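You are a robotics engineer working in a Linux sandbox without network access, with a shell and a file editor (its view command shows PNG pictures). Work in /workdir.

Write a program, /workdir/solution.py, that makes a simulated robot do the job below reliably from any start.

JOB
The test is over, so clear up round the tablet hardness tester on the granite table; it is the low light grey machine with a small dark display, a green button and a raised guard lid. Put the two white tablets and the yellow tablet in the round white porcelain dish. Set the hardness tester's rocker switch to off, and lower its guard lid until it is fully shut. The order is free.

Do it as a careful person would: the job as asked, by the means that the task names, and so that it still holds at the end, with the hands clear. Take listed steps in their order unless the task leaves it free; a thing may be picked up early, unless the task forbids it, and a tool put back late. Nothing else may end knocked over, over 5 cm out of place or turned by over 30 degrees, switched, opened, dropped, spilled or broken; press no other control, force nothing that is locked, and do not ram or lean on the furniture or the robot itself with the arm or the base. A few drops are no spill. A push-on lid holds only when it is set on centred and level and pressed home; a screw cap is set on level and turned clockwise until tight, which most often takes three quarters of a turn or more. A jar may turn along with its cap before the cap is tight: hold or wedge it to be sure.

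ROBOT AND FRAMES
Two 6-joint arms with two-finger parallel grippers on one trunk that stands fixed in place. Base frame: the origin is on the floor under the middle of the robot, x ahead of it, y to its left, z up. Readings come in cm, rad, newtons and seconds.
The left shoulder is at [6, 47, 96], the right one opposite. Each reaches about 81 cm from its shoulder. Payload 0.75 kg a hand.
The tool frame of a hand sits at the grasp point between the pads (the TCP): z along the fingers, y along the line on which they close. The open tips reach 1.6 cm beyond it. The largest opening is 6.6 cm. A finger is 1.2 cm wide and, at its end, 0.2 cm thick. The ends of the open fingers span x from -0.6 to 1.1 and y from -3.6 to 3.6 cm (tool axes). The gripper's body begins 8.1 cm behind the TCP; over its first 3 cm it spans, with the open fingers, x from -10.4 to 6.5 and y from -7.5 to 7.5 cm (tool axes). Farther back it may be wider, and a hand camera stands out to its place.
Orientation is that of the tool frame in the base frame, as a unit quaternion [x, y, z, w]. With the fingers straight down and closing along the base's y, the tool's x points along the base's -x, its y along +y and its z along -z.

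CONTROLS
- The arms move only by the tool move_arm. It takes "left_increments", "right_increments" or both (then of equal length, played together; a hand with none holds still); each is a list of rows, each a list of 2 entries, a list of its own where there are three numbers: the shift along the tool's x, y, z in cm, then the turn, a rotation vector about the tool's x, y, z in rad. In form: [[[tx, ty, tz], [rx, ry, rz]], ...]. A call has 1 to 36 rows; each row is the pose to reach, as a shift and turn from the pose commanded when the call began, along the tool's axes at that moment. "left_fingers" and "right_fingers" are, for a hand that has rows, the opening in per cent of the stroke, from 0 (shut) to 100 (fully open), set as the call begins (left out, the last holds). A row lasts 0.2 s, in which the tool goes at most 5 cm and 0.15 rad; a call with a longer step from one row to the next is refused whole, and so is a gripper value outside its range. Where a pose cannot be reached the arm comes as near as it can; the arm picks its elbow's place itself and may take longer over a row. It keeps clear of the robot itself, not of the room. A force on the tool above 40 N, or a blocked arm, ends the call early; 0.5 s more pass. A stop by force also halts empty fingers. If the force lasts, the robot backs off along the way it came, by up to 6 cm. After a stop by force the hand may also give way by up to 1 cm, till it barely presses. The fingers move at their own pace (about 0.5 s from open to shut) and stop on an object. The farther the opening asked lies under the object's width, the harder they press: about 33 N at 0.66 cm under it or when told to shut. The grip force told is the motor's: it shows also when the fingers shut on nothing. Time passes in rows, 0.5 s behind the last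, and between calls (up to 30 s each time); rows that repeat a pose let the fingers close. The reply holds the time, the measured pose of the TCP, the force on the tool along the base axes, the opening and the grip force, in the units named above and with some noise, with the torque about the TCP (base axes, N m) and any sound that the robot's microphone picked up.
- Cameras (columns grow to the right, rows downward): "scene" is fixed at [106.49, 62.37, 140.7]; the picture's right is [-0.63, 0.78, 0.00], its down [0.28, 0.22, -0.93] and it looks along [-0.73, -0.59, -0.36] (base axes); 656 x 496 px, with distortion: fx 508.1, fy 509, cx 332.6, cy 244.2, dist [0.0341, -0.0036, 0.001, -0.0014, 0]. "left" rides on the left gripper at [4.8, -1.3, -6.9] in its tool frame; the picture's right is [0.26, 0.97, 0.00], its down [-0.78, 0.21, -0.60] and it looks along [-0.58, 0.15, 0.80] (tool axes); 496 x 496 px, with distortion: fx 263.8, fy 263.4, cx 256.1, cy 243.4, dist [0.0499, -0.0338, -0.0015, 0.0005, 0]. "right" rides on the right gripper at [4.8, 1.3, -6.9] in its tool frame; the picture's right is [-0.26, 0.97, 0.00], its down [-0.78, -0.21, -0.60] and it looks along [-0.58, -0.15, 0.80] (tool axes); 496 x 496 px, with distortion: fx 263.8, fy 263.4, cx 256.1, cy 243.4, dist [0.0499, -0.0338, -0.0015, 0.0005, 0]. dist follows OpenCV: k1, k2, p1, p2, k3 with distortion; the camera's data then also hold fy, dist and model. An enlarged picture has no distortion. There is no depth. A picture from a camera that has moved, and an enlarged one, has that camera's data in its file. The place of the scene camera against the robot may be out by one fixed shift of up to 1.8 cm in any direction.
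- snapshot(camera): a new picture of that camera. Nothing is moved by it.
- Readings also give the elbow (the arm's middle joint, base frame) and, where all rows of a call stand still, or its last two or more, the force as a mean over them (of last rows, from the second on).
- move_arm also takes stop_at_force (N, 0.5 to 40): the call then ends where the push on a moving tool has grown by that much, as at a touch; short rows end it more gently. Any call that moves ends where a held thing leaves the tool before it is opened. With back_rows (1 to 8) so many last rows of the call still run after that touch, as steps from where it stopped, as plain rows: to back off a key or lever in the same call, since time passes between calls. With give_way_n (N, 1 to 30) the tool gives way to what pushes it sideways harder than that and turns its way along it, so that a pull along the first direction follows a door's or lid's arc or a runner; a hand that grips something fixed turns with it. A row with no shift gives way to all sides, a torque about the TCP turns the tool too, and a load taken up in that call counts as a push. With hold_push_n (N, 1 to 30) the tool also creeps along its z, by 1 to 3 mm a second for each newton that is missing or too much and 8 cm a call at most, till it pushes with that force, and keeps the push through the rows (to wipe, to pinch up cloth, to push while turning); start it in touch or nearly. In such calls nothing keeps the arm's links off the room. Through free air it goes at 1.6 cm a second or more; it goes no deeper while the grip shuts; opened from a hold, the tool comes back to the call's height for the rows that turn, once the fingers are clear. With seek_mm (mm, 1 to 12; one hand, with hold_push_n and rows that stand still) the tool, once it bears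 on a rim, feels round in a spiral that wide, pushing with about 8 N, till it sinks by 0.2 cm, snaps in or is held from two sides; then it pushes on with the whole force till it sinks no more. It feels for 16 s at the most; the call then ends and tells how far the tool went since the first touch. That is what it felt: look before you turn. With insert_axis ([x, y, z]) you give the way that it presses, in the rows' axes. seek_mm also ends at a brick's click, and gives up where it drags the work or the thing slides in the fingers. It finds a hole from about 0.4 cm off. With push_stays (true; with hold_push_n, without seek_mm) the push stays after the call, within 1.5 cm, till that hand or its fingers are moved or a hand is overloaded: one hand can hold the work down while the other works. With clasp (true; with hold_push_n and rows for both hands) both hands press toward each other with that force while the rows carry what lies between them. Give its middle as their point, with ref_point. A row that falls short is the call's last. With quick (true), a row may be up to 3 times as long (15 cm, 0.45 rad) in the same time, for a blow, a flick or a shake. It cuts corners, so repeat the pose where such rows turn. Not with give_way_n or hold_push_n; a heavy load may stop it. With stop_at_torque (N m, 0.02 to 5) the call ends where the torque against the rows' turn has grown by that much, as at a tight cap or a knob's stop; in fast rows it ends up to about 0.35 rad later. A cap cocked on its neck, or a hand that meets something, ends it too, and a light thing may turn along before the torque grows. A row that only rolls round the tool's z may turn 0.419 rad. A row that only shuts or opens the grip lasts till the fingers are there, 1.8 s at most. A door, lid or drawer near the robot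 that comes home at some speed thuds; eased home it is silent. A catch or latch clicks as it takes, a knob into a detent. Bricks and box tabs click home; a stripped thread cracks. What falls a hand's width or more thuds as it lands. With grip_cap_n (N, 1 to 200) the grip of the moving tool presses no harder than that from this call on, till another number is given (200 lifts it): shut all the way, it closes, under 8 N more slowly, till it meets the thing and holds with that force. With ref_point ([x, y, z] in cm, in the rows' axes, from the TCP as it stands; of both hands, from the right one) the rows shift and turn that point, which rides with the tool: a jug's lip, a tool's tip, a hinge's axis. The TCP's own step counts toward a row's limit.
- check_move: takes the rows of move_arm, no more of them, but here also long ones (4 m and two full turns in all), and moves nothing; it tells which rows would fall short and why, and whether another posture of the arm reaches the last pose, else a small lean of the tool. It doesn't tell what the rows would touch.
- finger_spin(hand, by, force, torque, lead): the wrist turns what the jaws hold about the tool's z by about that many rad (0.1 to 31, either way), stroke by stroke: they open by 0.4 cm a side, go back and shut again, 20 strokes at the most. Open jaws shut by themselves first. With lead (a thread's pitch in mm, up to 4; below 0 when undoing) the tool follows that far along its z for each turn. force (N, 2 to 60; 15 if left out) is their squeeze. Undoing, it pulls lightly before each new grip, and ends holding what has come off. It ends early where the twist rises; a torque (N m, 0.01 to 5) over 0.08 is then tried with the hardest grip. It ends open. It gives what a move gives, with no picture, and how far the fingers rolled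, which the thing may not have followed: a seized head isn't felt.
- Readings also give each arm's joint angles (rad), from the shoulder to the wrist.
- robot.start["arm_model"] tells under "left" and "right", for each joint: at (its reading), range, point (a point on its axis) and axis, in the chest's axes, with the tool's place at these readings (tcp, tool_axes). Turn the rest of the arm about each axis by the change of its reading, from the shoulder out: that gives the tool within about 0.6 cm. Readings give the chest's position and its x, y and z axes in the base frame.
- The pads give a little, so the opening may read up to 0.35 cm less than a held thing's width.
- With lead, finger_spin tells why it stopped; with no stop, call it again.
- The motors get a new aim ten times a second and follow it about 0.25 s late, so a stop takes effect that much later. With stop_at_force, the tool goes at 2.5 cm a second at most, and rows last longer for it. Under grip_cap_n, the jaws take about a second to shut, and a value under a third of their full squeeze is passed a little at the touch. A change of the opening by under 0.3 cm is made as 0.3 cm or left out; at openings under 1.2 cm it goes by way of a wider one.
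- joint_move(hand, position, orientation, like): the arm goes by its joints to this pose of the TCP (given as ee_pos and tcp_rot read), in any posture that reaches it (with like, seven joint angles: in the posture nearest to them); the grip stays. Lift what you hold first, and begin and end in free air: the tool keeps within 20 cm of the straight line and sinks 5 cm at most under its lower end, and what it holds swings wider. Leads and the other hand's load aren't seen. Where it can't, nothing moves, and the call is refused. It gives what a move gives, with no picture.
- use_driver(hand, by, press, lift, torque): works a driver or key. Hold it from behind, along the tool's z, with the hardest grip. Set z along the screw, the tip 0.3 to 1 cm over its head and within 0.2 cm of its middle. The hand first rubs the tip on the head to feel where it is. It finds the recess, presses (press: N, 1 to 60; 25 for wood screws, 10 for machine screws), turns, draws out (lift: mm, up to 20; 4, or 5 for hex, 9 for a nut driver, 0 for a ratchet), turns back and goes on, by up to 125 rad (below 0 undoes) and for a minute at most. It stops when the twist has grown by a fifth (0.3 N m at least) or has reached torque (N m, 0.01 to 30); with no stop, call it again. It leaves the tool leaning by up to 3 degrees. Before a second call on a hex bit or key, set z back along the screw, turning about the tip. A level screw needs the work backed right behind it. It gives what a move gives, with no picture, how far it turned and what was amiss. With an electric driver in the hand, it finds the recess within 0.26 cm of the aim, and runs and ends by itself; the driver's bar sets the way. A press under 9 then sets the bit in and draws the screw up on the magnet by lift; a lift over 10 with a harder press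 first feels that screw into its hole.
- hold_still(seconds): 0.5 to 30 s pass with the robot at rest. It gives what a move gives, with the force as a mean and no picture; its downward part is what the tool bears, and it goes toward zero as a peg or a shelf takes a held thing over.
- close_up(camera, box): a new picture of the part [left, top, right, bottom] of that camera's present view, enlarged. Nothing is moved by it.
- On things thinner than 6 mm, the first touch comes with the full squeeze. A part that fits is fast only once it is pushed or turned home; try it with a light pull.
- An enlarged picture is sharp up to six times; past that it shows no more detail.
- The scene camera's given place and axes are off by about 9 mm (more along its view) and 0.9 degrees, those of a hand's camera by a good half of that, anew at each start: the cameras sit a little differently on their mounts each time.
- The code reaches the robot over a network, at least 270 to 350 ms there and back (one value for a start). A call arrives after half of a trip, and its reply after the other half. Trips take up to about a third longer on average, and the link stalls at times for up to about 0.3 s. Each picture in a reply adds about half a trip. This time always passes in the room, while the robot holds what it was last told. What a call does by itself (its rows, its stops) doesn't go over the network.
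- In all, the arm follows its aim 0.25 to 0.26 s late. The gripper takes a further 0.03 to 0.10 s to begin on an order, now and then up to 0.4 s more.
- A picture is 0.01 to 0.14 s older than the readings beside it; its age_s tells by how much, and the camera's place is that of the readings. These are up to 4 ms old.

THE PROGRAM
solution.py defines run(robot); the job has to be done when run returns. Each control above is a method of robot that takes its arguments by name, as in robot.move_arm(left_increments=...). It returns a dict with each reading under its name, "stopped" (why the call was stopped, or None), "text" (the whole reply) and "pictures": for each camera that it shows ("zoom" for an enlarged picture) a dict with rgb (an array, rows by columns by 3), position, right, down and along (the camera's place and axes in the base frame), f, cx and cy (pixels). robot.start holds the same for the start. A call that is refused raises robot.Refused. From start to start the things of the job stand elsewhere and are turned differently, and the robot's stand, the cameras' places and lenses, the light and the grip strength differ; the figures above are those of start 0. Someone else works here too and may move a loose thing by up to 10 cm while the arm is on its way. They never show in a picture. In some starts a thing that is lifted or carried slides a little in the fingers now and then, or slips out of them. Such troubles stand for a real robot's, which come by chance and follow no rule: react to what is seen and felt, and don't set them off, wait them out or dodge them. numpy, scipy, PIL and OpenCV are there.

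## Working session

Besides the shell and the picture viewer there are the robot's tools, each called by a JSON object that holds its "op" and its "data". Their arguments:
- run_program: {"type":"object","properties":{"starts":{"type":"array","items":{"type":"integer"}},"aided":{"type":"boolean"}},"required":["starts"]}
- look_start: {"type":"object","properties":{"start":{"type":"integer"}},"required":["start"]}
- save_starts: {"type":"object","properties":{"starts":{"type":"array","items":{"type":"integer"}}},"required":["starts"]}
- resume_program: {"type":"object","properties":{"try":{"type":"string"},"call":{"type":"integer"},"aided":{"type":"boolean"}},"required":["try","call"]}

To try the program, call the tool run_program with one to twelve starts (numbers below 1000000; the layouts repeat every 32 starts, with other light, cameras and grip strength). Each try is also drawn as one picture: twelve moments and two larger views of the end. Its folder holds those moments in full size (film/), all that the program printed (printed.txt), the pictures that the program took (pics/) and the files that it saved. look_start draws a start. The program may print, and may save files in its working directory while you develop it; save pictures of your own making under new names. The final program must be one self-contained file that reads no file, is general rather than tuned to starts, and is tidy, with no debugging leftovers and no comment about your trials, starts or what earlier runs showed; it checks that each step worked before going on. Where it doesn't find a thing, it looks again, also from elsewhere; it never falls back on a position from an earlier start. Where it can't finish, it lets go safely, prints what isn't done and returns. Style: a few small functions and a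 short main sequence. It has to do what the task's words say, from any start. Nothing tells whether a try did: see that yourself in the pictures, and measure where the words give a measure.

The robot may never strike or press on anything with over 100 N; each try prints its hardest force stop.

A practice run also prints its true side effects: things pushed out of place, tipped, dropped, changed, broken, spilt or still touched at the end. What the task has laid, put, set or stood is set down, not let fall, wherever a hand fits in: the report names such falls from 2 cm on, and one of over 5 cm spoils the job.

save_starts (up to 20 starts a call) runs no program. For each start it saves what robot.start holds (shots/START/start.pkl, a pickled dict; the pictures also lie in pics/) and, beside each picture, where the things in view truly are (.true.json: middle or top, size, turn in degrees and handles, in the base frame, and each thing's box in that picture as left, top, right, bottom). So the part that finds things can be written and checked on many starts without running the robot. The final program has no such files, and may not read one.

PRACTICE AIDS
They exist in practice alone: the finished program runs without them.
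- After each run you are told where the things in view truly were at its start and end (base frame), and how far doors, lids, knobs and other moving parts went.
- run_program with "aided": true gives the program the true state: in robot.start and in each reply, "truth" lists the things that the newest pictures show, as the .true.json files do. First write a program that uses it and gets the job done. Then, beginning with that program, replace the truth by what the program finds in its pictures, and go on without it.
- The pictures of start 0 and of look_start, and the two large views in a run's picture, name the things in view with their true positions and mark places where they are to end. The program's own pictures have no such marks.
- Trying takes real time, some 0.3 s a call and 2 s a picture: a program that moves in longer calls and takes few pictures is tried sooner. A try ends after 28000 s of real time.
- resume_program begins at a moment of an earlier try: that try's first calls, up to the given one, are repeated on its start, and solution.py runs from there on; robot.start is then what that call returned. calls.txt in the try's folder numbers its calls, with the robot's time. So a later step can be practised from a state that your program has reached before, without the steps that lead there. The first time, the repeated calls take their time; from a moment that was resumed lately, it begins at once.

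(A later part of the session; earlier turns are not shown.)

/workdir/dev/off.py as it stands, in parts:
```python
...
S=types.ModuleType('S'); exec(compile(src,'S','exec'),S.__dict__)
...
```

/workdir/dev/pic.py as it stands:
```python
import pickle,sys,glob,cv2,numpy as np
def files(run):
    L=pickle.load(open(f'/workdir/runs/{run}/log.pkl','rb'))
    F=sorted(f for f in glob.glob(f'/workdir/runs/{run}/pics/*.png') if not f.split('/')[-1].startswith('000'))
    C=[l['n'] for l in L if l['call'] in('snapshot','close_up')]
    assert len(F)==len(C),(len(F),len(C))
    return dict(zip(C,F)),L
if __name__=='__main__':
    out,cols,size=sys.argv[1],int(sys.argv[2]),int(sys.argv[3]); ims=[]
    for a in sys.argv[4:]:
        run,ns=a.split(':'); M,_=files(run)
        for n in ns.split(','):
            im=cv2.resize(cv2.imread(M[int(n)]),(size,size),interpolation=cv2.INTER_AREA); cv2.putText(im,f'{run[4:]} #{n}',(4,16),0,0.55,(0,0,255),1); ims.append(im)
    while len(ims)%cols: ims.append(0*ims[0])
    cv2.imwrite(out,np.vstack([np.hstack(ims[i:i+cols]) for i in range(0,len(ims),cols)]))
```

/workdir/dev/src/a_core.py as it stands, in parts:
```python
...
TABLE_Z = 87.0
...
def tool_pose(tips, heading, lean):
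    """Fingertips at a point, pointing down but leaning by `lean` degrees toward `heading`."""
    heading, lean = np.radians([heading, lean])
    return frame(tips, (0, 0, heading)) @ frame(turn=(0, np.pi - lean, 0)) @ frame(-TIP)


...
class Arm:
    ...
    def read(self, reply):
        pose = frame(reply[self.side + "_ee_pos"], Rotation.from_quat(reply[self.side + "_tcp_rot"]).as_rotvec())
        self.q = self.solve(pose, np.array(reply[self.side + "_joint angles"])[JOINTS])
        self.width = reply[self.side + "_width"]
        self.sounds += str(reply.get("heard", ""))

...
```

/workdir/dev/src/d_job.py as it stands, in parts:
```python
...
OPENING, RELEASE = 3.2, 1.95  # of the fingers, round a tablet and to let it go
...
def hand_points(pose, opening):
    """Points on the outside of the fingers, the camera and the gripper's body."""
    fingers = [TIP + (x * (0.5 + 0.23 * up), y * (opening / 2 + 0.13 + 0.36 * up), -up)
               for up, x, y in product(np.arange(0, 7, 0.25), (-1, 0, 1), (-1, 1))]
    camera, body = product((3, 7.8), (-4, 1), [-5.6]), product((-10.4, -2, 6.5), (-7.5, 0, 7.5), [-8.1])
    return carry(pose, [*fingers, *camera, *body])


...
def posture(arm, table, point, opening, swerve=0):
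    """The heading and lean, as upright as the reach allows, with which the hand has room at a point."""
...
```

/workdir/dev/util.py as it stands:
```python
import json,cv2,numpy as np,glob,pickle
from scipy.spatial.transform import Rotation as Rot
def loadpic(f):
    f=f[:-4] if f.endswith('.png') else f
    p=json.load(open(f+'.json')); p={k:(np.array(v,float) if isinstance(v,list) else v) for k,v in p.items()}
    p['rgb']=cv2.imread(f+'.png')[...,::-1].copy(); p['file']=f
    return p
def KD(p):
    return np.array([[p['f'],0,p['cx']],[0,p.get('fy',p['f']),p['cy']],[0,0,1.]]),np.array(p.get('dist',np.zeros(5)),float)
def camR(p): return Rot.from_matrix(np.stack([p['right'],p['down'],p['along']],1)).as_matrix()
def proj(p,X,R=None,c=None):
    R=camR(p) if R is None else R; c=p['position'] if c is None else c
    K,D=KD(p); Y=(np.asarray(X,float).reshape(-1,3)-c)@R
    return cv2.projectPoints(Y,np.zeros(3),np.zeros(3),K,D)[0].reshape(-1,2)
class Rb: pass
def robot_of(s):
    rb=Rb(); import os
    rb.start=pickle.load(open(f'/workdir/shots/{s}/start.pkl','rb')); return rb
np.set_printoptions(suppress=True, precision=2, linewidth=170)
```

```bash
cd /workdir/dev; cat src/d_job.py
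```

```text
# ---------------------------------------------------------------- work at the tester (right arm)
# Looks are (fingertips, heading, lean); all but SEARCH are in the tester's frame.

SEARCH = [((36, -22, 114), 15, 30), ((36, -34, 114), 5, 30), ((34, -12, 114), 30, 30), ((32, -24, 118), 20, 15),
          ((36, -46, 114), -5, 30)]
PANEL_LOOKS = {
    "right": [((-11, -4, 11), 15, 0), ((-9, -3, 9), 30, 25), ((-12, -3, 7), 10, 10), ((-12, -5, 13), 20, 15),
              ((-9, -1, 6), 0, 25), ((-9, -6, 8), 35, 35), ((-10, 2, 8), 10, 25)],
    "left": [((-14, 11, 14), -60, 10), ((-14, 11, 14), -60, 40), ((-17, 8, 8), -40, 40), ((-14, 5, 8), -40, 10),
             ((-7, 11, 6), -35, 35), ((-15, 11, 10), -40, 25), ((-9, 9, 7), -30, 35), ((-17, 11, 11), -50, 10)]}
HINGE = np.array([16.23, 0, 7.46])
LID_FRONT = HINGE + (-11.4, -4.8, 0.8)  # on top of the shut lid, beside its handle


def at_tester(arm, tester, tips, heading, lean):
    return arm.pointing(carry(tester, tips), heading + np.degrees(turn_of(tester)[2]), lean)


def calibrate(arm, tester):
    """Look at the panel from several sides, to calibrate the arm and its camera. Returns the tester's pose."""
    views, sightings = [], []
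    for look in PANEL_LOOKS[arm.side]:
        arm.move(at_tester(arm, tester, *look))
        views.append(arm.look())
        model = find_panel(views[-1])
        if model is not None:
            sightings.append((views[-1], model))
        if len(views) >= 5 and calibrate_camera(arm, views) and len(sightings) >= 4:
            break
    if not sightings:
        raise Trouble(f"the {arm.side} camera does not see the tester's panel")
    return calibrate_joints(arm, sightings)


def find_tester(arm):
    """Search for the tester's panel and return the tester's pose."""
    for look in SEARCH:
        arm.move(arm.pointing(*look))
        view = arm.look()
        model = find_panel(view)
        if model is not None:
            pose = view.pose @ model
            tester = attempt(calibrate, arm, frame((*pose[:2, 3], PANEL_Z), (0, 0, turn_of(pose)[2])))
            if tester is not None:
                return tester
    raise Trouble("the hardness tester was not found")


def line_up(arm, touch, way):
    """Bring the shut fingers to 1 cm before a pose of first touch. Returns whether they are on the line."""
    near = shifted(touch, -way)
    for tolerance in (0.2, 0.25, 0.4):
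        if arm.move(shifted(touch, -4 * way), opening=0) and arm.move(near, step=1):
            if np.linalg.norm(np.cross(arm.tips - carry(near, TIP), way)) < tolerance:
                return True
    return False


def press_till_click(arm, touch, way):
    """Press along `way` from a pose of first touch, harder each time, until a click is heard."""
    for depth in (0.7, 1.3, 2.0, 3.0, 4.0, 5.0):
        if "click" not in arm.sounds and line_up(arm, touch, way):
            arm.move(shifted(touch, depth * way), step=0.4, free=False)
            arm.move(shifted(touch, -4 * way), step=1.5, free=False)
    return "click" in arm.sounds


def switch_off(arm, tester):
    """Press the rocker's lower end, the one without the mark."""
    arm.sounds = ""
    touch = at_tester(arm, tester, carry(PANEL, SWITCH + (-1.3, 0, 0.95)), 0, 43)
    return press_till_click(arm, touch, -(tester @ PANEL)[:3, 2])


def shut_lid(arm, tester):
    """Come round behind the raised lid, lead it down along its arc, and press it home into its catch."""
    def on_lid(angle):
        tips, share = carry(frame(HINGE, (0, np.radians(angle), 0)), (-8.5, -4, 0.2)), min(angle / 60, 1)
        return at_tester(arm, tester, tips, 50 + 10 * share, 35 + 25 * share)

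    arm.sounds = ""
    for _ in range(2):
        approach = [at_tester(arm, tester, (-3, -18, 21), 45, 50), on_lid(85) @ frame((0, 0, -6)), on_lid(85)]
        led = all(arm.move(pose, opening=0) for pose in approach) \
            and all(arm.move(on_lid(angle), step=0.6, free=False) for angle in (68, 52, 36, 20, 8))
        arm.move(arm.pose @ frame((0, 0, -5)), free=False)
        if led and press_till_click(arm, at_tester(arm, tester, LID_FRONT, 40, 28), np.array([0, 0, -1])):
            return True
    return False


# ---------------------------------------------------------------- work on the table (left arm)

OPENING, RELEASE = 3.2, 1.95  # of the fingers, round a tablet and to let it go
CARRY_HEIGHT = 4.5  # of the fingertips over the table: just over the dish's rim
DISH_FLOOR, DISH_TOP = 0.4, 3.2
SLOTS = np.array([[1.0, 0, 0], [-0.5, 0.85, 0], [-0.5, -0.85, 0]])  # in the dish; x is the hand's heading
# In the tester's frame: the points looked at in a survey, and boxes round what stands on the table for good.
SURVEY = [(-1, 26), (-1, 50), (8, 50), (8, 26), (16, 28), (16, 50)]
FIXTURES = np.array([[(-4.5, -14, -9), (19.5, 14, 4)], [(3, -14, -9), (19.5, 9, 11.5)],
                     [(22, -99, -9), (99, 99, 7.5)], [(22, -99, -9), (99, 11, 16)]])


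class Table:
    """What the left arm knows of the table: the tester's pose and the feet of the dish and of the loose tablets."""

    def __init__(self, tester):
        self.tester, self.dish, self.tablets = tester, None, []

    def spot(self, x, y):
        return carry(self.tester, (x, y, TABLE_Z - PANEL_Z))

    def dish_gap(self, points):
        """The least gap between points and the dish's wall, inside or outside."""
        height = points[:, 2] - TABLE_Z
        wall = np.interp(height, (DISH_FLOOR, DISH_TOP), (1.8, 3.9))
        return np.maximum(abs(distance(points, self.dish) - wall), height - DISH_TOP).min()

    def gap(self, points):
        """The least gap between points and all that stands on the table."""
        local = carry(np.linalg.inv(self.tester), points)
        gaps = [np.maximum(low - local, local - high).max(axis=1).min() for low, high in FIXTURES]
        gaps += [np.maximum(distance(points, foot) - 0.8, points[:, 2] - foot[2] - 0.6).min() for foot in self.tablets]
        return min(*gaps, self.dish_gap(points))


def hand_points(pose, opening):
    """Points on the outside of the fingers, the camera and the gripper's body."""
    fingers = [TIP + (x * (0.5 + 0.23 * up), y * (opening / 2 + 0.13 + 0.36 * up), -up)
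               for up, x, y in product(np.arange(0, 7, 0.25), (-1, 0, 1), (-1, 1))]
    camera, body = product((3, 7.8), (-4, 1), [-5.6]), product((-10.4, -2, 6.5), (-7.5, 0, 7.5), [-8.1])
    return carry(pose, [*fingers, *camera, *body])


def distance(first, second):
    return np.linalg.norm(np.subtract(first, second)[..., :2], axis=-1)


def look_for(arm, rings, place, least, slack):
    """The foot of the round thing near a place, from an enlarged view; None if it is not there."""
    radius, height = rings[0]
    view = arm.look_closely(place + (0, 0, height), radius + 2)
    for found in bright_discs(view, rings, place, (2.5, 2.5), 0.75 * least)[:2] + [place]:
        foot = measure(view, rings, found, least, slack)
        if foot is not None:
            return foot
    return None


def note_things(arm, table):
    """Enter what the present view shows of the dish and of tablets outside it, each confirmed by an enlarged view."""
    view, middle, half = arm.look(), table.spot(10, 41), (15.5, 29)
    for place in bright_discs(view, DISH, middle, half, 0.5)[:2]:
        if table.dish is None and measure(view, DISH, place, 0.6, 0.02) is not None:
            table.dish = look_for(arm, DISH, place, 0.6, 0.1)
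    for place in bright_discs(view, TABLET, middle, half, 0.72)[:6]:
        known = any(distance(place, tablet) < 1.4 for tablet in table.tablets)
        if not known and measure(view, TABLET, place, 0.8, 0.02) is not None:
            foot = look_for(arm, TABLET, place, 0.8, 1)
            if foot is not None:
                table.tablets.append(foot)
    if table.dish is not None:
        table.tablets = [tablet for tablet in table.tablets if distance(tablet, table.dish) > 2.6]


def survey(arm, table, wanted, swerve):
    """Look over the table until the dish and so many tablets are found. `swerve` turns the line of sight."""
    table.dish, table.tablets = None, []
    spots = [table.spot(*spot) for spot in SURVEY]
    for spot in spots:
        arm.move(arm.pointing(spot, arm.bearing(spot) + swerve, 2, back=20), opening=None if holds_tablet(arm) else STROKE)
        note_things(arm, table)
        if table.dish is not None and len(table.tablets) >= wanted:
            break


def raised(pose, height=CARRY_HEIGHT):
    """The pose lifted until its fingertips are at least so high over the table."""
    return shifted(pose, (0, 0, max(TABLE_Z + height - carry(pose, TIP)[2], 0)))


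def posture(arm, table, point, opening, swerve=0):
    """The heading and lean, as upright as the reach allows, with which the hand has room at a point."""
    best, bearing = (np.inf, 0, 0), arm.bearing(point)
    for turn, lean in product(range(-70, 71, 10), range(9, 58, 3)):
        pose = tool_pose(point, bearing + turn, lean)
        overreach = arm.overreach(raised(pose))
        cost = lean + 0.15 * abs(turn - swerve) + 20 * overreach
        if cost < best[0] and overreach < 2:
            points = hand_points(pose, opening)
            room = table.gap(points)
            if room > -2.5 and points[:, 2].min() > TABLE_Z - 0.3:
                best = min(best, (cost + 60 * max(0.7 - room, 0), bearing + turn, lean))
    if best[0] == np.inf:
        raise Trouble(f"the hand cannot get to {np.round(point)}")
    return best[1:]


def grasp_pose(foot, heading, lean):
    """The pose in which the pads cover the side of a tablet and the fingers' lowest corner meets the table."""
    behind = np.clip(0.6 - 0.016 * lean, 0.1, 0.5)
    return tool_pose(carry(frame(foot, (0, 0, np.radians(heading))), (-behind, 0, 0)), heading, lean) @ frame((-0.5, 0, 0))


def holds_tablet(arm):
    return 1.15 < arm.width < 1.8


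def rise(arm, height=CARRY_HEIGHT):
    """Lift the hand straight up, going on if a slipping tablet stops the call."""
    pose = raised(arm.pose, height)
    return arm.move(pose, step=1.2, free=False) or arm.move(pose, step=1.2, free=False)


def pick_up(arm, table, foot, swerve):
    """Take the tablet that was seen at `foot`. Returns the pose in which it was gripped, or None."""
    heading, lean = posture(arm, table, foot + (0, 0, 0.2), OPENING, swerve)
    hover = grasp_pose(foot, heading, lean) @ frame((0, 0, -5.5 / np.cos(np.radians(lean))))
    foot = look_for(arm, TABLET, foot, 0.65, 1) if arm.move(hover, opening=OPENING) else None
    if foot is not None and arm.move(shifted(grasp_pose(foot, heading, lean), (0, 0, 1.5)), step=0.6):
        closer = look_for(arm, TABLET, foot, 0.65, 1)  # glare on the granite may spoil this view
        grasp = grasp_pose(foot if closer is None else closer, heading, lean)
        if arm.move(shifted(grasp, (0, 0, 0.1)), step=0.6, free=False):
            arm.grip(0, grip_cap_n=12)
    gripped = arm.pose
    rise(arm)
    return gripped if holds_tablet(arm) else None


def set_down(arm, pose):
    """Lower the held tablet to a pose and let go. Returns whether it was held until then."""
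    if not (arm.move(raised(pose), step=1.2) and arm.move(pose, step=0.7, free=False) and holds_tablet(arm)):
        rise(arm)
        return False
    arm.grip(RELEASE)
    rise(arm, CARRY_HEIGHT + 1)
    return True


def release_pose(table, slot, heading, lean):
    """The lowest pose over a slot of the dish in which the fingers keep off its rim."""
    place = carry(frame(table.dish, (0, 0, np.radians(heading))), slot)
    poses = [grasp_pose(place + (0, 0, DISH_FLOOR + gap), heading, lean) for gap in np.arange(0.5, 2.5, 0.1)]
    return next((pose for pose in poses if table.dish_gap(hand_points(pose, RELEASE)) > 0.42), poses[-1])


def put_in_dish(arm, table, slot):
    """Carry the held tablet over the dish, look where exactly that stands, and set the tablet in."""
    for swerve in (0, 0, 0, 25, -25, 0):
        if not holds_tablet(arm):
            break
        if table.dish is None:
            survey(arm, table, 0, swerve)
            continue
        heading, lean = posture(arm, table, table.dish + (0, 0, 2.2), RELEASE, swerve)
        if arm.move(grasp_pose(table.dish + (0, 0, CARRY_HEIGHT), heading, lean), step=1.5):
            table.dish = look_for(arm, DISH, table.dish, 0.35, 0.02)
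            if table.dish is not None and set_down(arm, release_pose(table, slot, heading, lean)):
                return True
    return False


def count_in_dish(arm, table):
    """Look into the dish from above and count the tablets there."""
    if table.dish is None:
        return 0
    arm.move(arm.pointing(table.dish, arm.bearing(table.dish), 2, back=13), opening=STROKE)
    dish = look_for(arm, DISH, table.dish, 0.6, 0.1)
    return 0 if dish is None else tablets_in(arm.look_closely(dish, 5), dish)


def clear_tablets(arm, tester):
    """Put tablets in the dish until two of three signs agree: three set in, three seen in it, none seen outside."""
    table, placed = Table(calibrate(arm, tester)), 0
    for swerve in (0, 15, -15, 0, 30, -30, 8, -8):
        survey(arm, table, max(3 - placed, 1), swerve)
        none_outside = not table.tablets
        while table.tablets and table.dish is not None:
            gripped = attempt(pick_up, arm, table, table.tablets.pop(0), swerve)
            if gripped is not None and attempt(put_in_dish, arm, table, SLOTS[placed % 3]):
                placed += 1
            elif gripped is not None and holds_tablet(arm):
                set_down(arm, gripped)
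        if (placed >= 3) + (count_in_dish(arm, table) >= 3) + none_outside >= 2:
            return True
    print(f"{placed} tablets were set in the dish.")
    return False


# ---------------------------------------------------------------- the job

def attempt(step, arm, *arguments):
    """The result of a step, or None if it cannot go on."""
    try:
        return step(arm, *arguments)
    except (Trouble, arm.robot.Refused) as reason:
        print(f"Cannot {step.__name__.replace('_', ' ')}: {reason}")
        return None


def withdraw(arm):
    if arm.tips[2] < TABLE_Z + 12:
        arm.move(arm.pose @ frame((0, 0, -7)), free=False)
    return arm.move(arm.home) or arm.move(arm.home)


def run(robot):
    left, right = Arm(robot, "left"), Arm(robot, "right")
    tester = attempt(find_tester, right)
    found = tester is not None
    done = {"switch off": found and attempt(switch_off, right, tester),
            "guard lid shut": found and attempt(shut_lid, right, tester),
            "right hand clear": attempt(withdraw, right),
            "tablets in the dish": found and attempt(clear_tablets, left, tester),
            "left hand clear": attempt(withdraw, left)}
    missing = [part for part, result in done.items() if not result]
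    print("Not done or not confirmed: " + ", ".join(missing) if missing else "Done.")
```

```bash
cd /workdir/dev; cat src/a_core.py; cat src/c_table.py
```

```text
"""Clear up round the tablet hardness tester: lid shut, switch off, three tablets in the dish.

Lengths are in cm. A pose is a 4 x 4 matrix in the robot's base frame.
"""
import copy
from itertools import product

import cv2
import numpy as np
from scipy.ndimage import gaussian_filter, map_coordinates, maximum_filter
from scipy.optimize import least_squares
from scipy.spatial.transform import Rotation

TABLE_Z = 87.0
TIP = np.array([0.3, 0.0, 1.6])  # the middle of the fingers' ends, in the tool frame
STROKE = 6.6
JOINTS = [0, 1, 3, 4, 5, 6]  # entry 2 of the joint readings is a dummy
FRICTION = np.array([2.5, 5, 7, 1.5, 3, 2]) * 1e-3  # rad by which each joint trails its aim
SAG = np.array([0, 0.68, 0, 0, 0, 0]) * 1e-3  # rad by which it gives way, per cm that the wrist stands out
OFFSET_SPREAD = np.radians([2, 0.5, 0.5, 4, 3, 2])  # usual error of each joint's reading
WRIST_REACH = 57.5  # from the shoulder; 3 cm farther out the arm is straight


class Trouble(Exception):
    """A step of the job cannot go on."""


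# ---------------------------------------------------------------- geometry

def frame(position=(0, 0, 0), turn=(0, 0, 0)):
    """The pose with this origin and this rotation vector."""
    pose = np.eye(4)
    pose[:3, :3] = cv2.Rodrigues(np.array(turn, float))[0]
    pose[:3, 3] = position
    return pose


def turn_of(pose):
    return Rotation.from_matrix(pose[:3, :3]).as_rotvec()


def carry(pose, points):
    return np.asarray(points, float) @ pose[:3, :3].T + pose[:3, 3]


def between(first, second):
    """The second pose as seen from the first."""
    return np.linalg.inv(first) @ second


def shifted(pose, shift):
    return frame(shift) @ pose


def tool_pose(tips, heading, lean):
    """Fingertips at a point, pointing down but leaning by `lean` degrees toward `heading`."""
    heading, lean = np.radians([heading, lean])
    return frame(tips, (0, 0, heading)) @ frame(turn=(0, np.pi - lean, 0)) @ frame(-TIP)


# ---------------------------------------------------------------- pictures

class View:
    """A picture of a hand's camera, with the arm's joint angles at that moment."""

    def __init__(self, picture, arm):
        self.arm = arm
        self.rgb = np.asarray(picture["rgb"], float)
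        self.grey = gaussian_filter(self.rgb.mean(axis=2), 0.7)
        self.focal = np.array([picture["f"], picture.get("fy", picture["f"])])
        self.centre = np.array([picture["cx"], picture["cy"]])
        self.dist = np.array(picture.get("dist", np.zeros(5)), float)
        self.q = arm.solve(camera_reading(picture) @ np.linalg.inv(arm.mount_read), arm.q)

    @property
    def pose(self):
        return self.arm.forward(self.q + self.arm.offsets) @ self.arm.mount

    def pixels(self, points, model=None):
        """Where points show. They are in the base frame, or in a model posed in the camera's."""
        points = carry(np.linalg.inv(self.pose) if model is None else model, points)
        x, y = np.moveaxis(np.clip(points[..., :2] / np.maximum(points[..., 2:], 1e-3), -1.3, 1.3), -1, 0)
        k1, k2, p1, p2, k3 = self.dist
        r = x * x + y * y
        gain = 1 + r * (k1 + r * (k2 + r * k3)) + 2 * (p1 * y + p2 * x)
        return np.stack([x * gain + p2 * r, y * gain + p1 * r], axis=-1) * self.focal + self.centre

    def at_height(self, pixel, height):
        """The point of that height which a pixel shows."""
        ray = cv2.undistortPoints(((pixel - self.centre) / self.focal).reshape(1, 1, 2), np.eye(3), self.dist)
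        pose = self.pose
        ray = pose[:3, :3] @ np.append(ray, 1)
        return pose[:3, 3] + ray * (height - pose[2, 3]) / min(ray[2], -1e-3)

    def shade(self, pixels):
        """Brightness at pixels; NaN outside the picture."""
        return map_coordinates(self.grey, [pixels[..., 1], pixels[..., 0]], order=1, cval=np.nan)


def camera_reading(picture):
    axes = np.column_stack([picture["right"], picture["down"], picture["along"]])
    return frame(picture["position"], Rotation.from_matrix(axes).as_rotvec())


def outline(corners, step, margin=0.0):
    """Short edges along a chain of corners. As seen, the bright side is on an edge's left."""
    edges = []
    for start, end in zip(np.array(corners[:-1], float), np.array(corners[1:], float)):
        length = np.linalg.norm(end - start)
        along = (end - start) / length
        for s in np.linspace(margin, length - margin, max(2, int(length / step))):
            edges.append([start + (s - 0.02) * along, start + (s + 0.02) * along])
    return np.array(edges)


def edge_lines(view, edges, model):
    """The middle pixel of each edge and the direction toward its bright side."""
    ends = view.pixels(edges, model)
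    along = ends[..., 1, :] - ends[..., 0, :]
    along /= np.linalg.norm(along, axis=-1, keepdims=True) + 1e-9
    return ends.mean(axis=-2), along[..., ::-1] * [1, -1]


def match_edges(view, edges, model, reach):
    """For each edge the nearby pixel where dark turns bright, its normal, and whether there is one."""
    middle, normal = edge_lines(view, edges, model)
    steps = np.arange(-reach, reach + 0.01, 0.25)
    line = middle[:, None] + steps[:, None] * normal[:, None]
    rise = np.nan_to_num(view.shade(line + normal[:, None]) - view.shade(line - normal[:, None]))
    peak = rise.max(axis=1, keepdims=True)
    weight = np.maximum(rise - 0.8 * peak, 0) * (abs(steps - steps[rise.argmax(axis=1), None]) < 2) + 1e-9
    found = (peak[:, 0] > 8) & (rise[:, [0, -1]].max(axis=1) < peak[:, 0])
    return middle + normal * (weight @ steps / weight.sum(axis=1))[:, None], normal, found


def fit_outline(view, edges, model, reaches, turn=0.0, shift=1.0, bloom=0.0):
    """Move a model, posed in the camera's frame, onto the picture's edges.

    `turn` and `shift` say how far it is expected to be off, `bloom` how many pixels the bright side
    may spill over. Returns the pose and which edges were met.
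    """
    def moved(x):
        return model @ frame(x[:3] * shift, x[3:6] * turn)

    def misses(x):
        return (((view.pixels(edges.mean(axis=1), moved(x)) - seen) * normal).sum(axis=1) + x[6] * bloom) * found

    def cost(x):
        miss = misses(x) * 4 / reach
        return np.append(np.sign(miss) * np.sqrt(np.log1p(miss ** 2)), 0.3 * x)

    x = np.zeros(7)
    for reach in reaches:
        seen, normal, found = match_edges(view, edges, moved(x), reach)
        x = least_squares(cost, x, max_nfev=15).x
    return moved(x), found & (abs(misses(x)) < 0.4 * reach)


# ---------------------------------------------------------------- the arms

class Arm:
    """One arm, moved by its true pose: the joints' reading errors and friction are allowed for."""

    def __init__(self, robot, side):
        self.robot, self.side = robot, side
        model = robot.start["arm_model"][side]
        chest = frame(robot.start["chest position"])
        chest[:3, :3] = np.transpose(robot.start["chest axes"])
        axes = np.array(model["axis"])[JOINTS] @ chest[:3, :3].T
        self.axes = axes / np.linalg.norm(axes, axis=1, keepdims=True)
        self.points = carry(chest, np.array(model["point"])[JOINTS])
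        self.rest = np.array(model["at"])[JOINTS]
        self.rest_pose = chest @ frame(model["tcp"], Rotation.from_matrix(np.transpose(model["tool_axes"])).as_rotvec())
        self.wrist = carry(np.linalg.inv(self.rest_pose), self.points[4])
        self.mount_read = between(self.rest_pose, camera_reading(robot.start["pictures"][side]))
        self.mount = self.mount_read.copy()
        self.offsets = np.zeros(6)
        self.sounds = ""
        self.read(robot.start)
        self.home = self.pose
        self.forget_aim()

    def links(self, q):
        poses = [np.eye(4)]
        for axis, point, angle in zip(self.axes, self.points, q - self.rest):
            poses.append(poses[-1] @ frame(point, axis * angle) @ frame(-point))
        return poses

    def forward(self, q):
        return self.links(q)[-1] @ self.rest_pose

    def solve(self, pose, q):
        """The joint angles for a pose, in the posture nearest to q."""
        for _ in range(30):
            links = self.links(q)
            tool = links[-1] @ self.rest_pose
            error = np.append(pose[:3, 3] - tool[:3, 3], 20 * turn_of(pose @ np.linalg.inv(tool)))
            if abs(error).max() < 1e-3:
                break
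            axes = np.array([link[:3, :3] @ axis for link, axis in zip(links, self.axes)])
            arms = tool[:3, 3] - [carry(link, point) for link, point in zip(links, self.points)]
            slope = np.hstack([np.cross(axes, arms), 20 * axes])
            step = np.linalg.solve(slope @ slope.T + 0.1 * np.eye(6), slope @ error)
            q = q + step / max(1, abs(step).max() / 0.3)
        return q

    def overreach(self, pose):
        return max(np.linalg.norm(carry(pose, self.wrist) - self.points[1]) - WRIST_REACH, 0)

    def pointing(self, point, heading, lean, back=0.0):
        """A pose with the fingers pointing at a point from `back` cm away, leaning more if the reach needs it."""
        for more in np.arange(lean, 82, 2):
            pose = tool_pose(point, heading, more) @ frame((0, 0, -back))
            if not self.overreach(pose):
                return pose
        raise Trouble(f"{np.round(point)} is out of the {self.side} arm's reach")

    def bearing(self, point):
        """The direction, in degrees, in which a point lies from the shoulder."""
        return np.degrees(np.arctan2(point[1] - self.points[1][1], point[0] - self.points[1][0]))

    def read(self, reply):
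        pose = frame(reply[self.side + "_ee_pos"], Rotation.from_quat(reply[self.side + "_tcp_rot"]).as_rotvec())
        self.q = self.solve(pose, np.array(reply[self.side + "_joint angles"])[JOINTS])
        self.width = reply[self.side + "_width"]
        self.sounds += str(reply.get("heard", ""))

    def forget_aim(self):
        """At the start and after a stop, the pose that the robot commands is known only roughly."""
        self.aim, self.aim_known, self.bias, self.heading = self.q, False, np.zeros(6), np.zeros(6)

    def renew_aim(self):
        """Command the present aim outright. For free air only."""
        pose, like = self.forward(self.aim), np.insert(self.aim, 2, 0)
        self.read(self.robot.joint_move(hand=self.side, position=pose[:3, 3].tolist(), like=like.tolist(),
                                        orientation=Rotation.from_matrix(pose[:3, :3]).as_quat().tolist()))
        self.aim_known = True

    def lag(self, q):
        """How far the joints will trail their aims at q, on their present heading."""
        out = np.linalg.norm((carry(self.forward(q), self.wrist) - self.points[1])[:2])
        return self.bias + FRICTION * self.heading + SAG * out * (0.55 * self.heading - 1)

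    @property
    def pose(self):
        return self.forward(self.q + self.offsets)

    @property
    def tips(self):
        return carry(self.pose, TIP)

    def rows(self, aims):
        """Rows for move_arm that lead through these joint aims."""
        origin, last, rows = self.forward(self.aim), self.aim, []
        for aim in aims:
            step = between(self.forward(last), self.forward(aim))
            parts = int(max(np.linalg.norm(step[:3, 3]) / 4.5, np.linalg.norm(turn_of(step)) / 0.135)) + 1
            for q in np.linspace(last, aim, parts + 1)[1:]:
                row = between(origin, self.forward(q))
                rows.append([row[:3, 3].tolist(), turn_of(row).tolist()])
            last = aim
        return rows

    def send(self, aims, opening=None, **options):
        """Play joint aims. Returns False if the call was stopped."""
        options[self.side + "_increments"] = self.rows(aims)
        if opening is not None:
            options[self.side + "_fingers"] = min(100.0, 100 * opening / STROKE)
        reply = self.robot.move_arm(**options)
        self.read(reply)
        if reply["stopped"]:
            self.forget_aim()
            return False
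        self.aim = aims[-1]
        return True

    def move(self, target, step=3.0, free=True, **options):
        """Go straight to a pose. In free air, what is missing at the end is learnt for the next move."""
        if free and not self.aim_known:
            self.renew_aim()
        start, q, aims = self.pose, self.q, []
        shift, turn = target[:3, 3] - start[:3, 3], turn_of(between(start, target))
        count = min(int(max(np.linalg.norm(shift) / step, np.linalg.norm(turn) / 0.085)) + 2, 26)
        for share in np.sin(np.arange(1, count + 1) / count * np.pi / 2):
            pose = shifted(start @ frame(turn=share * turn), share * shift)
            last, q = q, self.solve(pose, q + self.offsets) - self.offsets
            self.heading = np.where(abs(q - last) > 0.002 / count, np.sign(q - last), self.heading)
            aims.append(q + self.lag(q))
        done = self.send(aims + aims[-1:], **options)
        if done and free:
            self.bias = self.bias + np.clip(q - self.q, -0.02, 0.02)
        return done

    def grip(self, opening, **options):
        return self.send([self.aim] * 2, opening, **options)

    def look(self):
        return View(self.robot.snapshot(camera=self.side)["pictures"][self.side], self)

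    def look_closely(self, point, radius):
        """An enlarged view of the ball with this radius round a point."""
        camera = self.pose @ self.mount
        picture = self.robot.start["pictures"][self.side]
        local = carry(np.linalg.inv(camera), point)
        size = picture["rgb"].shape[0]
        half = np.clip(picture["f"] * radius / local[2], size / 12, size / 2)
        middle = np.clip(picture["f"] * local[:2] / local[2] + [picture["cx"], picture["cy"]], half, size - half)
        box = np.append(middle - half, middle + half).round().astype(int).tolist()
        return View(self.robot.close_up(camera=self.side, box=box)["pictures"]["zoom"], self)


def finger_edges(side):
    """The outline of the open fingers' ends as their own camera sees it, in the tool frame."""
    half = STROKE / 2
    far = np.array([[1.34, 0.77, -0.6], [0.8, 0.13, 1.6], [0.8, 0, 1.6], [-0.2, 0, 1.6], [-0.72, 0.04, -0.6]])
    near = np.array([[-0.67, 0.09, -0.6], [-0.2, 0, 1.6], [0.8, 0, 1.6], [0.8, 0.13, 1.6], [1.28, 0.97, -0.6]])
    chains = [(far + (0, half, 0)) * (1, -1, 1), near + (0, half, 0)]
    if side == "left":
        chains = [chain[::-1] * (1, -1, 1) for chain in chains]
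    return np.vstack([outline(chain, 0.12, 0.1) for chain in chains])


def calibrate_camera(arm, views):
    """Place the camera on the hand by the fingers' outline, which shows best in the brightest of many views."""
    view = copy.copy(views[0])
    view.grey = np.max([each.grey for each in views], axis=0)
    edges, tool = finger_edges(arm.side), np.linalg.inv(arm.mount_read)
    shifts = np.array(list(product(np.arange(-1.5, 1.55, 0.1), repeat=3)))
    pixels = view.pixels(edges[::2].mean(axis=1) + shifts[:, None], tool)
    step = 2 * edge_lines(view, edges[::2], tool)[1]
    contrast = np.sqrt(np.clip(np.nan_to_num(view.shade(pixels + step) - view.shade(pixels - step)), 0, 60))
    tool, met = fit_outline(view, edges, tool @ frame(shifts[contrast.mean(axis=1).argmax()]), [5, 3, 2], 0.005, 0.3)
    arm.mount = np.linalg.inv(tool)
    return min(half.mean() for half in np.array_split(met, 2)) > 0.6


# ---------------------------------------------------------------- finding things on the table
# A round thing is given by rings (radius, height); the first is its widest.

TABLET = np.array([[0.8, 0.48], [0.8, 0.12], [0.675, 0.6]])
DISH = np.array([[3.98, 3.18]])


def circle(count):
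    angles = np.arange(count) * 2 * np.pi / count
    return np.column_stack([np.cos(angles), np.sin(angles), np.zeros(count)])


def bright_spots(view, middle, half, radii, contrast, step, least):
    """Places within `half` of `middle`, and level with it, that are brighter at the first radius than at one
    of the others in at least the share `least` of all directions; the best first."""
    x, y = np.add(half, radii[-1] + 0.5)
    places = np.moveaxis(np.mgrid[-x:x:step, -y:y:step, 0:1], 0, -1)[:, :, 0] + middle
    shade, score = view.shade(view.pixels(places)), 0
    for way in circle(24)[:, :2] / step:
        inner, *outer = (np.roll(shade, -np.rint(way * r).astype(int), (0, 1)) for r in radii)
        score = score + np.tanh(np.maximum(np.nan_to_num(inner - np.min(outer, axis=0)), 0) / contrast) / 24
    score = gaussian_filter(score, 1) * (abs(places - middle)[..., :2] <= half).all(axis=-1)
    peaks = (score == maximum_filter(score, int((radii[0] + radii[1]) / step))) & (score > least)
    return places[peaks][np.argsort(-score[peaks])]


def bright_discs(view, rings, middle, half, least):
    """Places on the dark table that look like the foot of the round thing."""
    radius, up = rings[0, 0], np.array([0, 0, rings[0, 1]])
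    return list(bright_spots(view, middle + up, half, (radius - 0.35, radius + 0.55), 45, 0.15, least) - up)


def tablets_in(view, dish):
    """How many tablets show in the dish, each ringed by its shadow. In red light the yellow one is bright too."""
    view.grey = gaussian_filter(view.rgb[..., 0], 0.7)
    return len(bright_spots(view, dish + (0, 0, 0.9), (2, 2), (0.55, 0.76, 0.84, 0.92, 1.0), 12, 0.06, 0.92))


def measure(view, rings, place, least, slack):
    """The foot of the round thing near a place, its height up to `slack` off; None if less than `least` of its outline shows."""
    camera, ways = view.pose, circle(40)
    slant = (place - camera[:3, 3]) / (camera[2, 3] - place[2])
    radius, height = rings[np.argmax(rings[:, 0] + np.outer(ways @ slant, rings[:, 1]), axis=1)].T
    points, along = ways * radius[:, None] + np.outer(height, (0, 0, 1)), 0.02 * np.cross((0, 0, 1), ways)
    scale = view.focal[0] / np.linalg.norm(place - camera[:3, 3])
    model, met = fit_outline(view, np.stack([points - along, points + along], axis=1), between(camera, frame(place)),
                             [max(0.4 * scale, 5), max(0.15 * scale, 4), max(0.07 * scale, 3)], shift=np.array([1, 1, slack]))
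    foot = (camera @ model)[:3, 3]
    return foot if met.mean() >= least and abs(foot[2] - place[2]) < 2 else None
```

```bash
cd /workdir/dev; cat src/b_tester.py; cat src/z_dev.py; cat build.sh; cat off.py; for s in 77 94 85 98; do echo == $s; grep -h "Cannot\|Not done\|Done" ../runs/018_start$s/printed.txt | sort | uniq -c; done; ls ../runs/018_start77
```

```text
# ---------------------------------------------------------------- the tester
# Its frame has the base's axes when it faces the robot, and its origin in the middle of the sloping panel.

PANEL_Z = TABLE_Z + 5.54
PANEL = frame(turn=(0, -np.arctan2(6, 7), 0))  # x up the slope, y to the left, z out of the panel
SWITCH = np.array([0.4, -10.0, 0.0])  # on the panel
BUTTON = np.array([0.2, -5.45, 0.2])
DISPLAY = np.array([0.0, 0.48, 0.0])


def rectangle(middle, half_x, half_y):
    return carry(PANEL, middle + np.array([[1, 1, 0], [1, -1, 0], [-1, -1, 0], [-1, 1, 0], [1, 1, 0]]) * [half_x, half_y, 0])


CONTROL_EDGES = np.vstack([outline(rectangle(SWITCH, 1.75, 1.2), 0.4, 0.3),
                           outline(rectangle(BUTTON, 0.8, 0.77), 0.5, 0.4),
                           outline(rectangle(DISPLAY, 1.35, 3.24), 0.4, 0.8)])
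PANEL_EDGES = np.vstack([CONTROL_EDGES, outline(rectangle(np.zeros(3), 4.21, 12.18)[::-1], 0.7, 0.3)])


def green_spots(view):
    """The pixels that are most clearly greener than their surroundings."""
    green = view.rgb[..., 1] - view.rgb[..., [0, 2]].max(axis=2)
    green = gaussian_filter(green, 3) - gaussian_filter(green, 12)
    peaks = (green == maximum_filter(green, 21)) & (green > 4)
    return np.argwhere(peaks)[np.argsort(-green[peaks])[:8], ::-1]


def panel_guesses(view):
    """Poses of the tester, in the camera's frame, that put a dark switch and display beside a green spot."""
    dark = carry(PANEL, [SWITCH + (x, y, 0) for x in (-1.3, 0, 1.3) for y in (-0.7, 0.7)]
                 + [DISPLAY + (x, y, 0) for x in (-0.9, 0.9) for y in (-2.6, 0, 2.6)])
    light = carry(PANEL, [(x, y, 0) for x in (-2.6, 2.8) for y in (-10, -5, 0, 3)]
                  + [(x, y, 0) for x in (-0.5, 1) for y in (-11.7, -8.1, -3.4, 4.4)])
    button, camera, guesses = carry(PANEL, BUTTON), np.linalg.inv(view.pose), []
    for pixel in green_spots(view):
        seen = carry(camera, view.at_height(pixel, PANEL_Z + button[2]))
        for yaw, scale in product(np.radians(np.arange(-36, 37, 3)), np.arange(0.8, 1.25, 0.04)):
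            model = camera @ frame(turn=(0, 0, yaw))
            model[:3, 3] = seen * scale - model[:3, :3] @ button
            score = np.nan_to_num(view.shade(view.pixels(light, model))).mean() \
                - np.nan_to_num(view.shade(view.pixels(dark, model)), nan=255).mean()
            guesses.append((score, model))
    return [model for score, model in sorted(guesses, key=lambda guess: -guess[0])[:3] if score > 50]


def find_panel(view):
    """The tester's pose in the camera's frame, or None."""
    for model in panel_guesses(view):
        pixels_per_cm = view.focal[0] / np.linalg.norm(model[:3, 3])
        model, _ = fit_outline(view, CONTROL_EDGES, model, [0.6 * pixels_per_cm, 3], turn=0.03)
        model, met = fit_outline(view, PANEL_EDGES, model, [0.6 * pixels_per_cm, 4, 2.5, 2], turn=0.1, bloom=0.3)
        if met[:len(CONTROL_EDGES)].mean() > 0.6 and met[len(CONTROL_EDGES):].mean() > 0.5:
            return model
    return None


def calibrate_joints(arm, sightings):
    """Find the joints' reading errors that make all views of the panel agree. Returns the tester's pose."""
    def tester(x):
        return frame((x[6], x[7], PANEL_Z), (0, 0, x[8]))

    def cost(x):
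        arm.offsets = x[:6]
        errors = [between(tester(x), view.pose @ model) for view, model in sightings]
        return np.concatenate([np.append(e[:3, 3] / 0.1, turn_of(e) / (0.006, 0.015, 0.006)) for e in errors] + [x[:6] / OFFSET_SPREAD])

    view, model = sightings[-1]
    start = np.concatenate([arm.offsets, (view.pose @ model)[:2, 3], [0]])
    x = least_squares(cost, start, loss="soft_l1", f_scale=2).x
    arm.offsets = x[:6]
    return tester(x)




# ---- development only
import pickle, time
np.set_printoptions(suppress=True, precision=2, linewidth=170)
LOG=[]
class Spy:
    def __init__(s,robot): s._r=robot; s.start=robot.start; s.Refused=robot.Refused; s.n=0; s.last=robot.start
    def __getattr__(s,name):
        f=getattr(s._r,name)
        def g(**kw):
            r=f(**kw); s.n+=1; s.last=r
            LOG.append(dict(n=s.n,call=name,kw=kw,reply={k:(v if k!='pictures' else {c:{a:b for a,b in p.items() if a!='rgb'} for c,p in v.items()}) for k,v in r.items()}))
            X=[l for l in r['text'].split('\n') if l and not l.startswith(('left_','right_','chest','t:','left j','right j','stops so far','stopped in'))]
            if r.get('stopped') or (X and X!=['heard: click'] and name not in('snapshot','close_up')) or (name in('snapshot','close_up') and r.get('heard')): print('   #%d'%s.n,r.get('stopped'),X)
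            return r
        return g
_send=Arm.send
def send(s,aims,opening=None,**o):
    q0=s.q; d=_send(s,aims,opening,**o)
    s.force=np.array(LOG[-1]['reply'][s.side+'_force']); LOG[-1].update(side=s.side,aim=aims[-1],q=s.q,q0=q0,heading=s.heading,bias=s.bias,tips=s.tips,offsets=s.offsets,mount=s.mount)
    return d
Arm.send=send
_view=View.__init__
def view_init(s,p,arm):
    _view(s,p,arm); s.n=len(LOG)
    if LOG: LOG[-1].update(side=arm.side,q=s.q,offsets=arm.offsets,mount=arm.mount,cam=s.pose)
View.__init__=view_init
def truth(robot,name):
    r=robot.last if robot.last.get('truth') else robot.start
    return [t for t in r['truth'] if name in t['name']]
def devrun(f):
    def run(robot):
        try: f(Spy(robot))
        finally: pickle.dump(LOG,open('log.pkl','wb'))
    return run

_move=Arm.move
def move(s,target,step=3.0,free=True,**o):
    d=_move(s,target,step,free,**o)
    import sys as _s
    LOG[-1].update(free=free,target=target,err=s.tips-carry(target,TIP),who=_s._getframe(1).f_code.co_name+':%d'%_s._getframe(1).f_lineno)
    return d
Arm.move=move
_fo=fit_outline
def fit_outline(*a,**k):
    r=_fo(*a,**k); fit_outline.met=r[1].mean(); return r
_ti=tablets_in
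def tablets_in(v,d):
    r=_ti(v,d); LOG[-1].update(count=r)
    if r!=3: print('count',r)
    return r
_measure=measure
def measure(view,rings,place,least,slack):
    r=_measure(view,rings,place,least,slack)
    LOG[view.n-1].setdefault('meas',[]).append((len(rings),place,r,fit_outline.met)); return r
_cc=calibrate_camera
def calibrate_camera(arm,views):
    r=_cc(arm,views); LOG[-1].update(camcal=(r,arm.mount[:3,3].copy()))
    if not r: print('camcal failed',arm.side,len(views))
    return r
_fp=find_panel
def find_panel(v):
    r=_fp(v); LOG[-1].update(panel=r)
    return r
run=devrun(run)
cd /workdir/dev
F="a_core b_tester c_table d_job"
case "$1" in final) ;; inject) F="$F z_dev z_inject";; *) F="$F z_dev";; esac
python3 - $F <<'P'
import sys
open('../solution.py','w').write('\n\n\n'.join(open(f'src/{f}.py').read().strip('\n') for f in sys.argv[1:])+'\n')
P
python3 -c "import ast;ast.parse(open('/workdir/solution.py').read())"
import sys,numpy as np,types
src='\n\n'.join(open(f'/workdir/dev/src/{f}.py').read() for f in 'a_core b_tester c_table d_job'.split())
S=types.ModuleType('S'); exec(compile(src,'S','exec'),S.__dict__)
from util import loadpic
from pic import files
class FakeArm:
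    q=None; mount_read=np.eye(4)
    def solve(s,*a): return None
class V(S.View):
    def __init__(s,f,cam): S.View.__init__(s,loadpic(f),FakeArm()); s._p=cam
    pose=property(lambda s:s._p)
== 77
      5 Cannot pick up: the hand cannot get to [51. 45. 87.]
      2 Cannot pick up: the hand cannot get to [52. 45. 86.]
      1 Cannot pick up: the hand cannot get to [52. 45. 87.]
      8 Cannot pick up: the hand cannot get to [62. 28. 87.]
      1 Cannot pick up: the hand cannot get to [64. 23. 86.]
      7 Cannot pick up: the hand cannot get to [64. 23. 87.]
      1 Not done or not confirmed: tablets in the dish
== 94
      4 Cannot pick up: the hand cannot get to [60. 29. 87.]
      4 Cannot pick up: the hand cannot get to [62. 22. 87.]
      7 Cannot pick up: the hand cannot get to [63. 16. 87.]
      1 Cannot pick up: the hand cannot get to [63. 17. 87.]
      1 Not done or not confirmed: tablets in the dish
== 85
      1 Cannot pick up: the hand cannot get to [57. 28. 87.]
      1 Done.
== 98
      1 Cannot pick up: the hand cannot get to [67. 33. 87.]
      3 Cannot pick up: the hand cannot get to [68. 33. 87.]
      1 Done.
calls.txt
film
film.png
log.pkl
pics
printed.txt
solution.py
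```

```bash
cd /workdir/dev; cat > t30.py <<'E'
import pickle,sys,glob,numpy as np
np.set_printoptions(suppress=True,precision=2,linewidth=170)
from off import S
for r in sorted(glob.glob('../runs/'+sys.argv[1])):
    L=pickle.load(open(r+'/log.pkl','rb'))
    z=[m[2][2] for e in L for m in e.get('meas',[]) if m[0]==3 and m[2] is not None and e['call']=='close_up']
    print(r, np.round(np.percentile(z,[0,50,100])-87,2), len(z))
for lean in range(9,58,6):
    p=S.tool_pose((0,0,0.2),0,lean)
    print(lean, S.hand_points(p,3.2)[:,2].min())
E
python3 t30.py '018_*'
```

```text
../runs/018_start104 [-0.17 -0.04  0.02] 9
../runs/018_start77 [-0.74 -0.65 -0.45] 24
../runs/018_start78 [-0.21 -0.15 -0.12] 9
../runs/018_start79 [-0.03  0.06  0.31] 9
../runs/018_start80 [-0.25 -0.14  0.  ] 9
../runs/018_start81 [-0.04 -0.03  0.06] 9
../runs/018_start83 [-0.36 -0.26 -0.22] 9
../runs/018_start84 [-0.15 -0.11  0.09] 9
../runs/018_start85 [-0.45 -0.32 -0.27] 10
../runs/018_start94 [-0.62 -0.46 -0.24] 22
../runs/018_start95 [-0.11 -0.04 -0.01] 9
../runs/018_start98 [-0.44 -0.23 -0.1 ] 13
9 0.12178276747988437
15 0.07059047744873936
21 0.020816025227349932
27 -0.02699524986977364
33 -0.07231951750751375
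39 -0.11466019552491868
45 -0.15355339059327378
51 -1.0974878953684544
57 -2.16862820748249
```

```bash
cd /workdir/dev; python3 - <<'E'
s=open('src/d_job.py').read()
s=s.replace('''def posture(arm, table, point, opening, swerve=0):
    """The heading and lean, as upright as the reach allows, with which the hand has room at a point."""
    best, bearing = (np.inf, 0, 0), arm.bearing(point)
    for turn, lean in product(range(-70, 71, 10), range(9, 58, 3)):
        pose = tool_pose(point, bearing + turn, lean)
''','''def posture(arm, table, foot, height, opening, swerve):
    """The heading and lean, as upright as the reach allows, with which the hand has room so high over a thing's foot."""
    best, bearing = (np.inf, 0, 0), arm.bearing(foot)
    for turn, lean in product(range(-70, 71, 10), range(9, 58, 3)):
        pose = tool_pose(foot + (0, 0, height), bearing + turn, lean)
''')
s=s.replace("points[:, 2].min() > TABLE_Z - 0.3:","points[:, 2].min() > foot[2] - 0.3:")
s=s.replace('''the hand cannot get to {np.round(point)}")
    return best''','''the hand cannot get to {np.round(foot)}")
    return best''')
s=s.replace("posture(arm, table, foot + (0, 0, 0.2), OPENING, swerve)","posture(arm, table, foot, 0.2, OPENING, swerve)")
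s=s.replace("posture(arm, table, table.dish + (0, 0, 2.2), RELEASE, swerve)","posture(arm, table, table.dish, 2.2, RELEASE, swerve)")
open('src/d_job.py','w').write(s)
E
grep -n "posture" src/*.py; grep -n "TABLE_Z" src/[a-d]*.py; sh build.sh
```

```text
src/a_core.py:193:        """The joint angles for a pose, in the posture nearest to q."""
src/d_job.py:182:def posture(arm, table, foot, height, opening, swerve):
src/d_job.py:217:    heading, lean = posture(arm, table, foot, 0.2, OPENING, swerve)
src/d_job.py:255:        heading, lean = posture(arm, table, table.dish, 2.2, RELEASE, swerve)
src/z_inject.py:12:        heading,lean=posture(arm,table,table.dish+(0,0,2.2),RELEASE,0)
src/a_core.py:14:TABLE_Z = 87.0
src/b_tester.py:4:PANEL_Z = TABLE_Z + 5.54
src/d_job.py:111:        return carry(self.tester, (x, y, TABLE_Z - PANEL_Z))
src/d_job.py:115:        height = points[:, 2] - TABLE_Z
src/d_job.py:179:    return shifted(pose, (0, 0, max(TABLE_Z + height - carry(pose, TIP)[2], 0)))
src/d_job.py:302:    if arm.tips[2] < TABLE_Z + 12:
```

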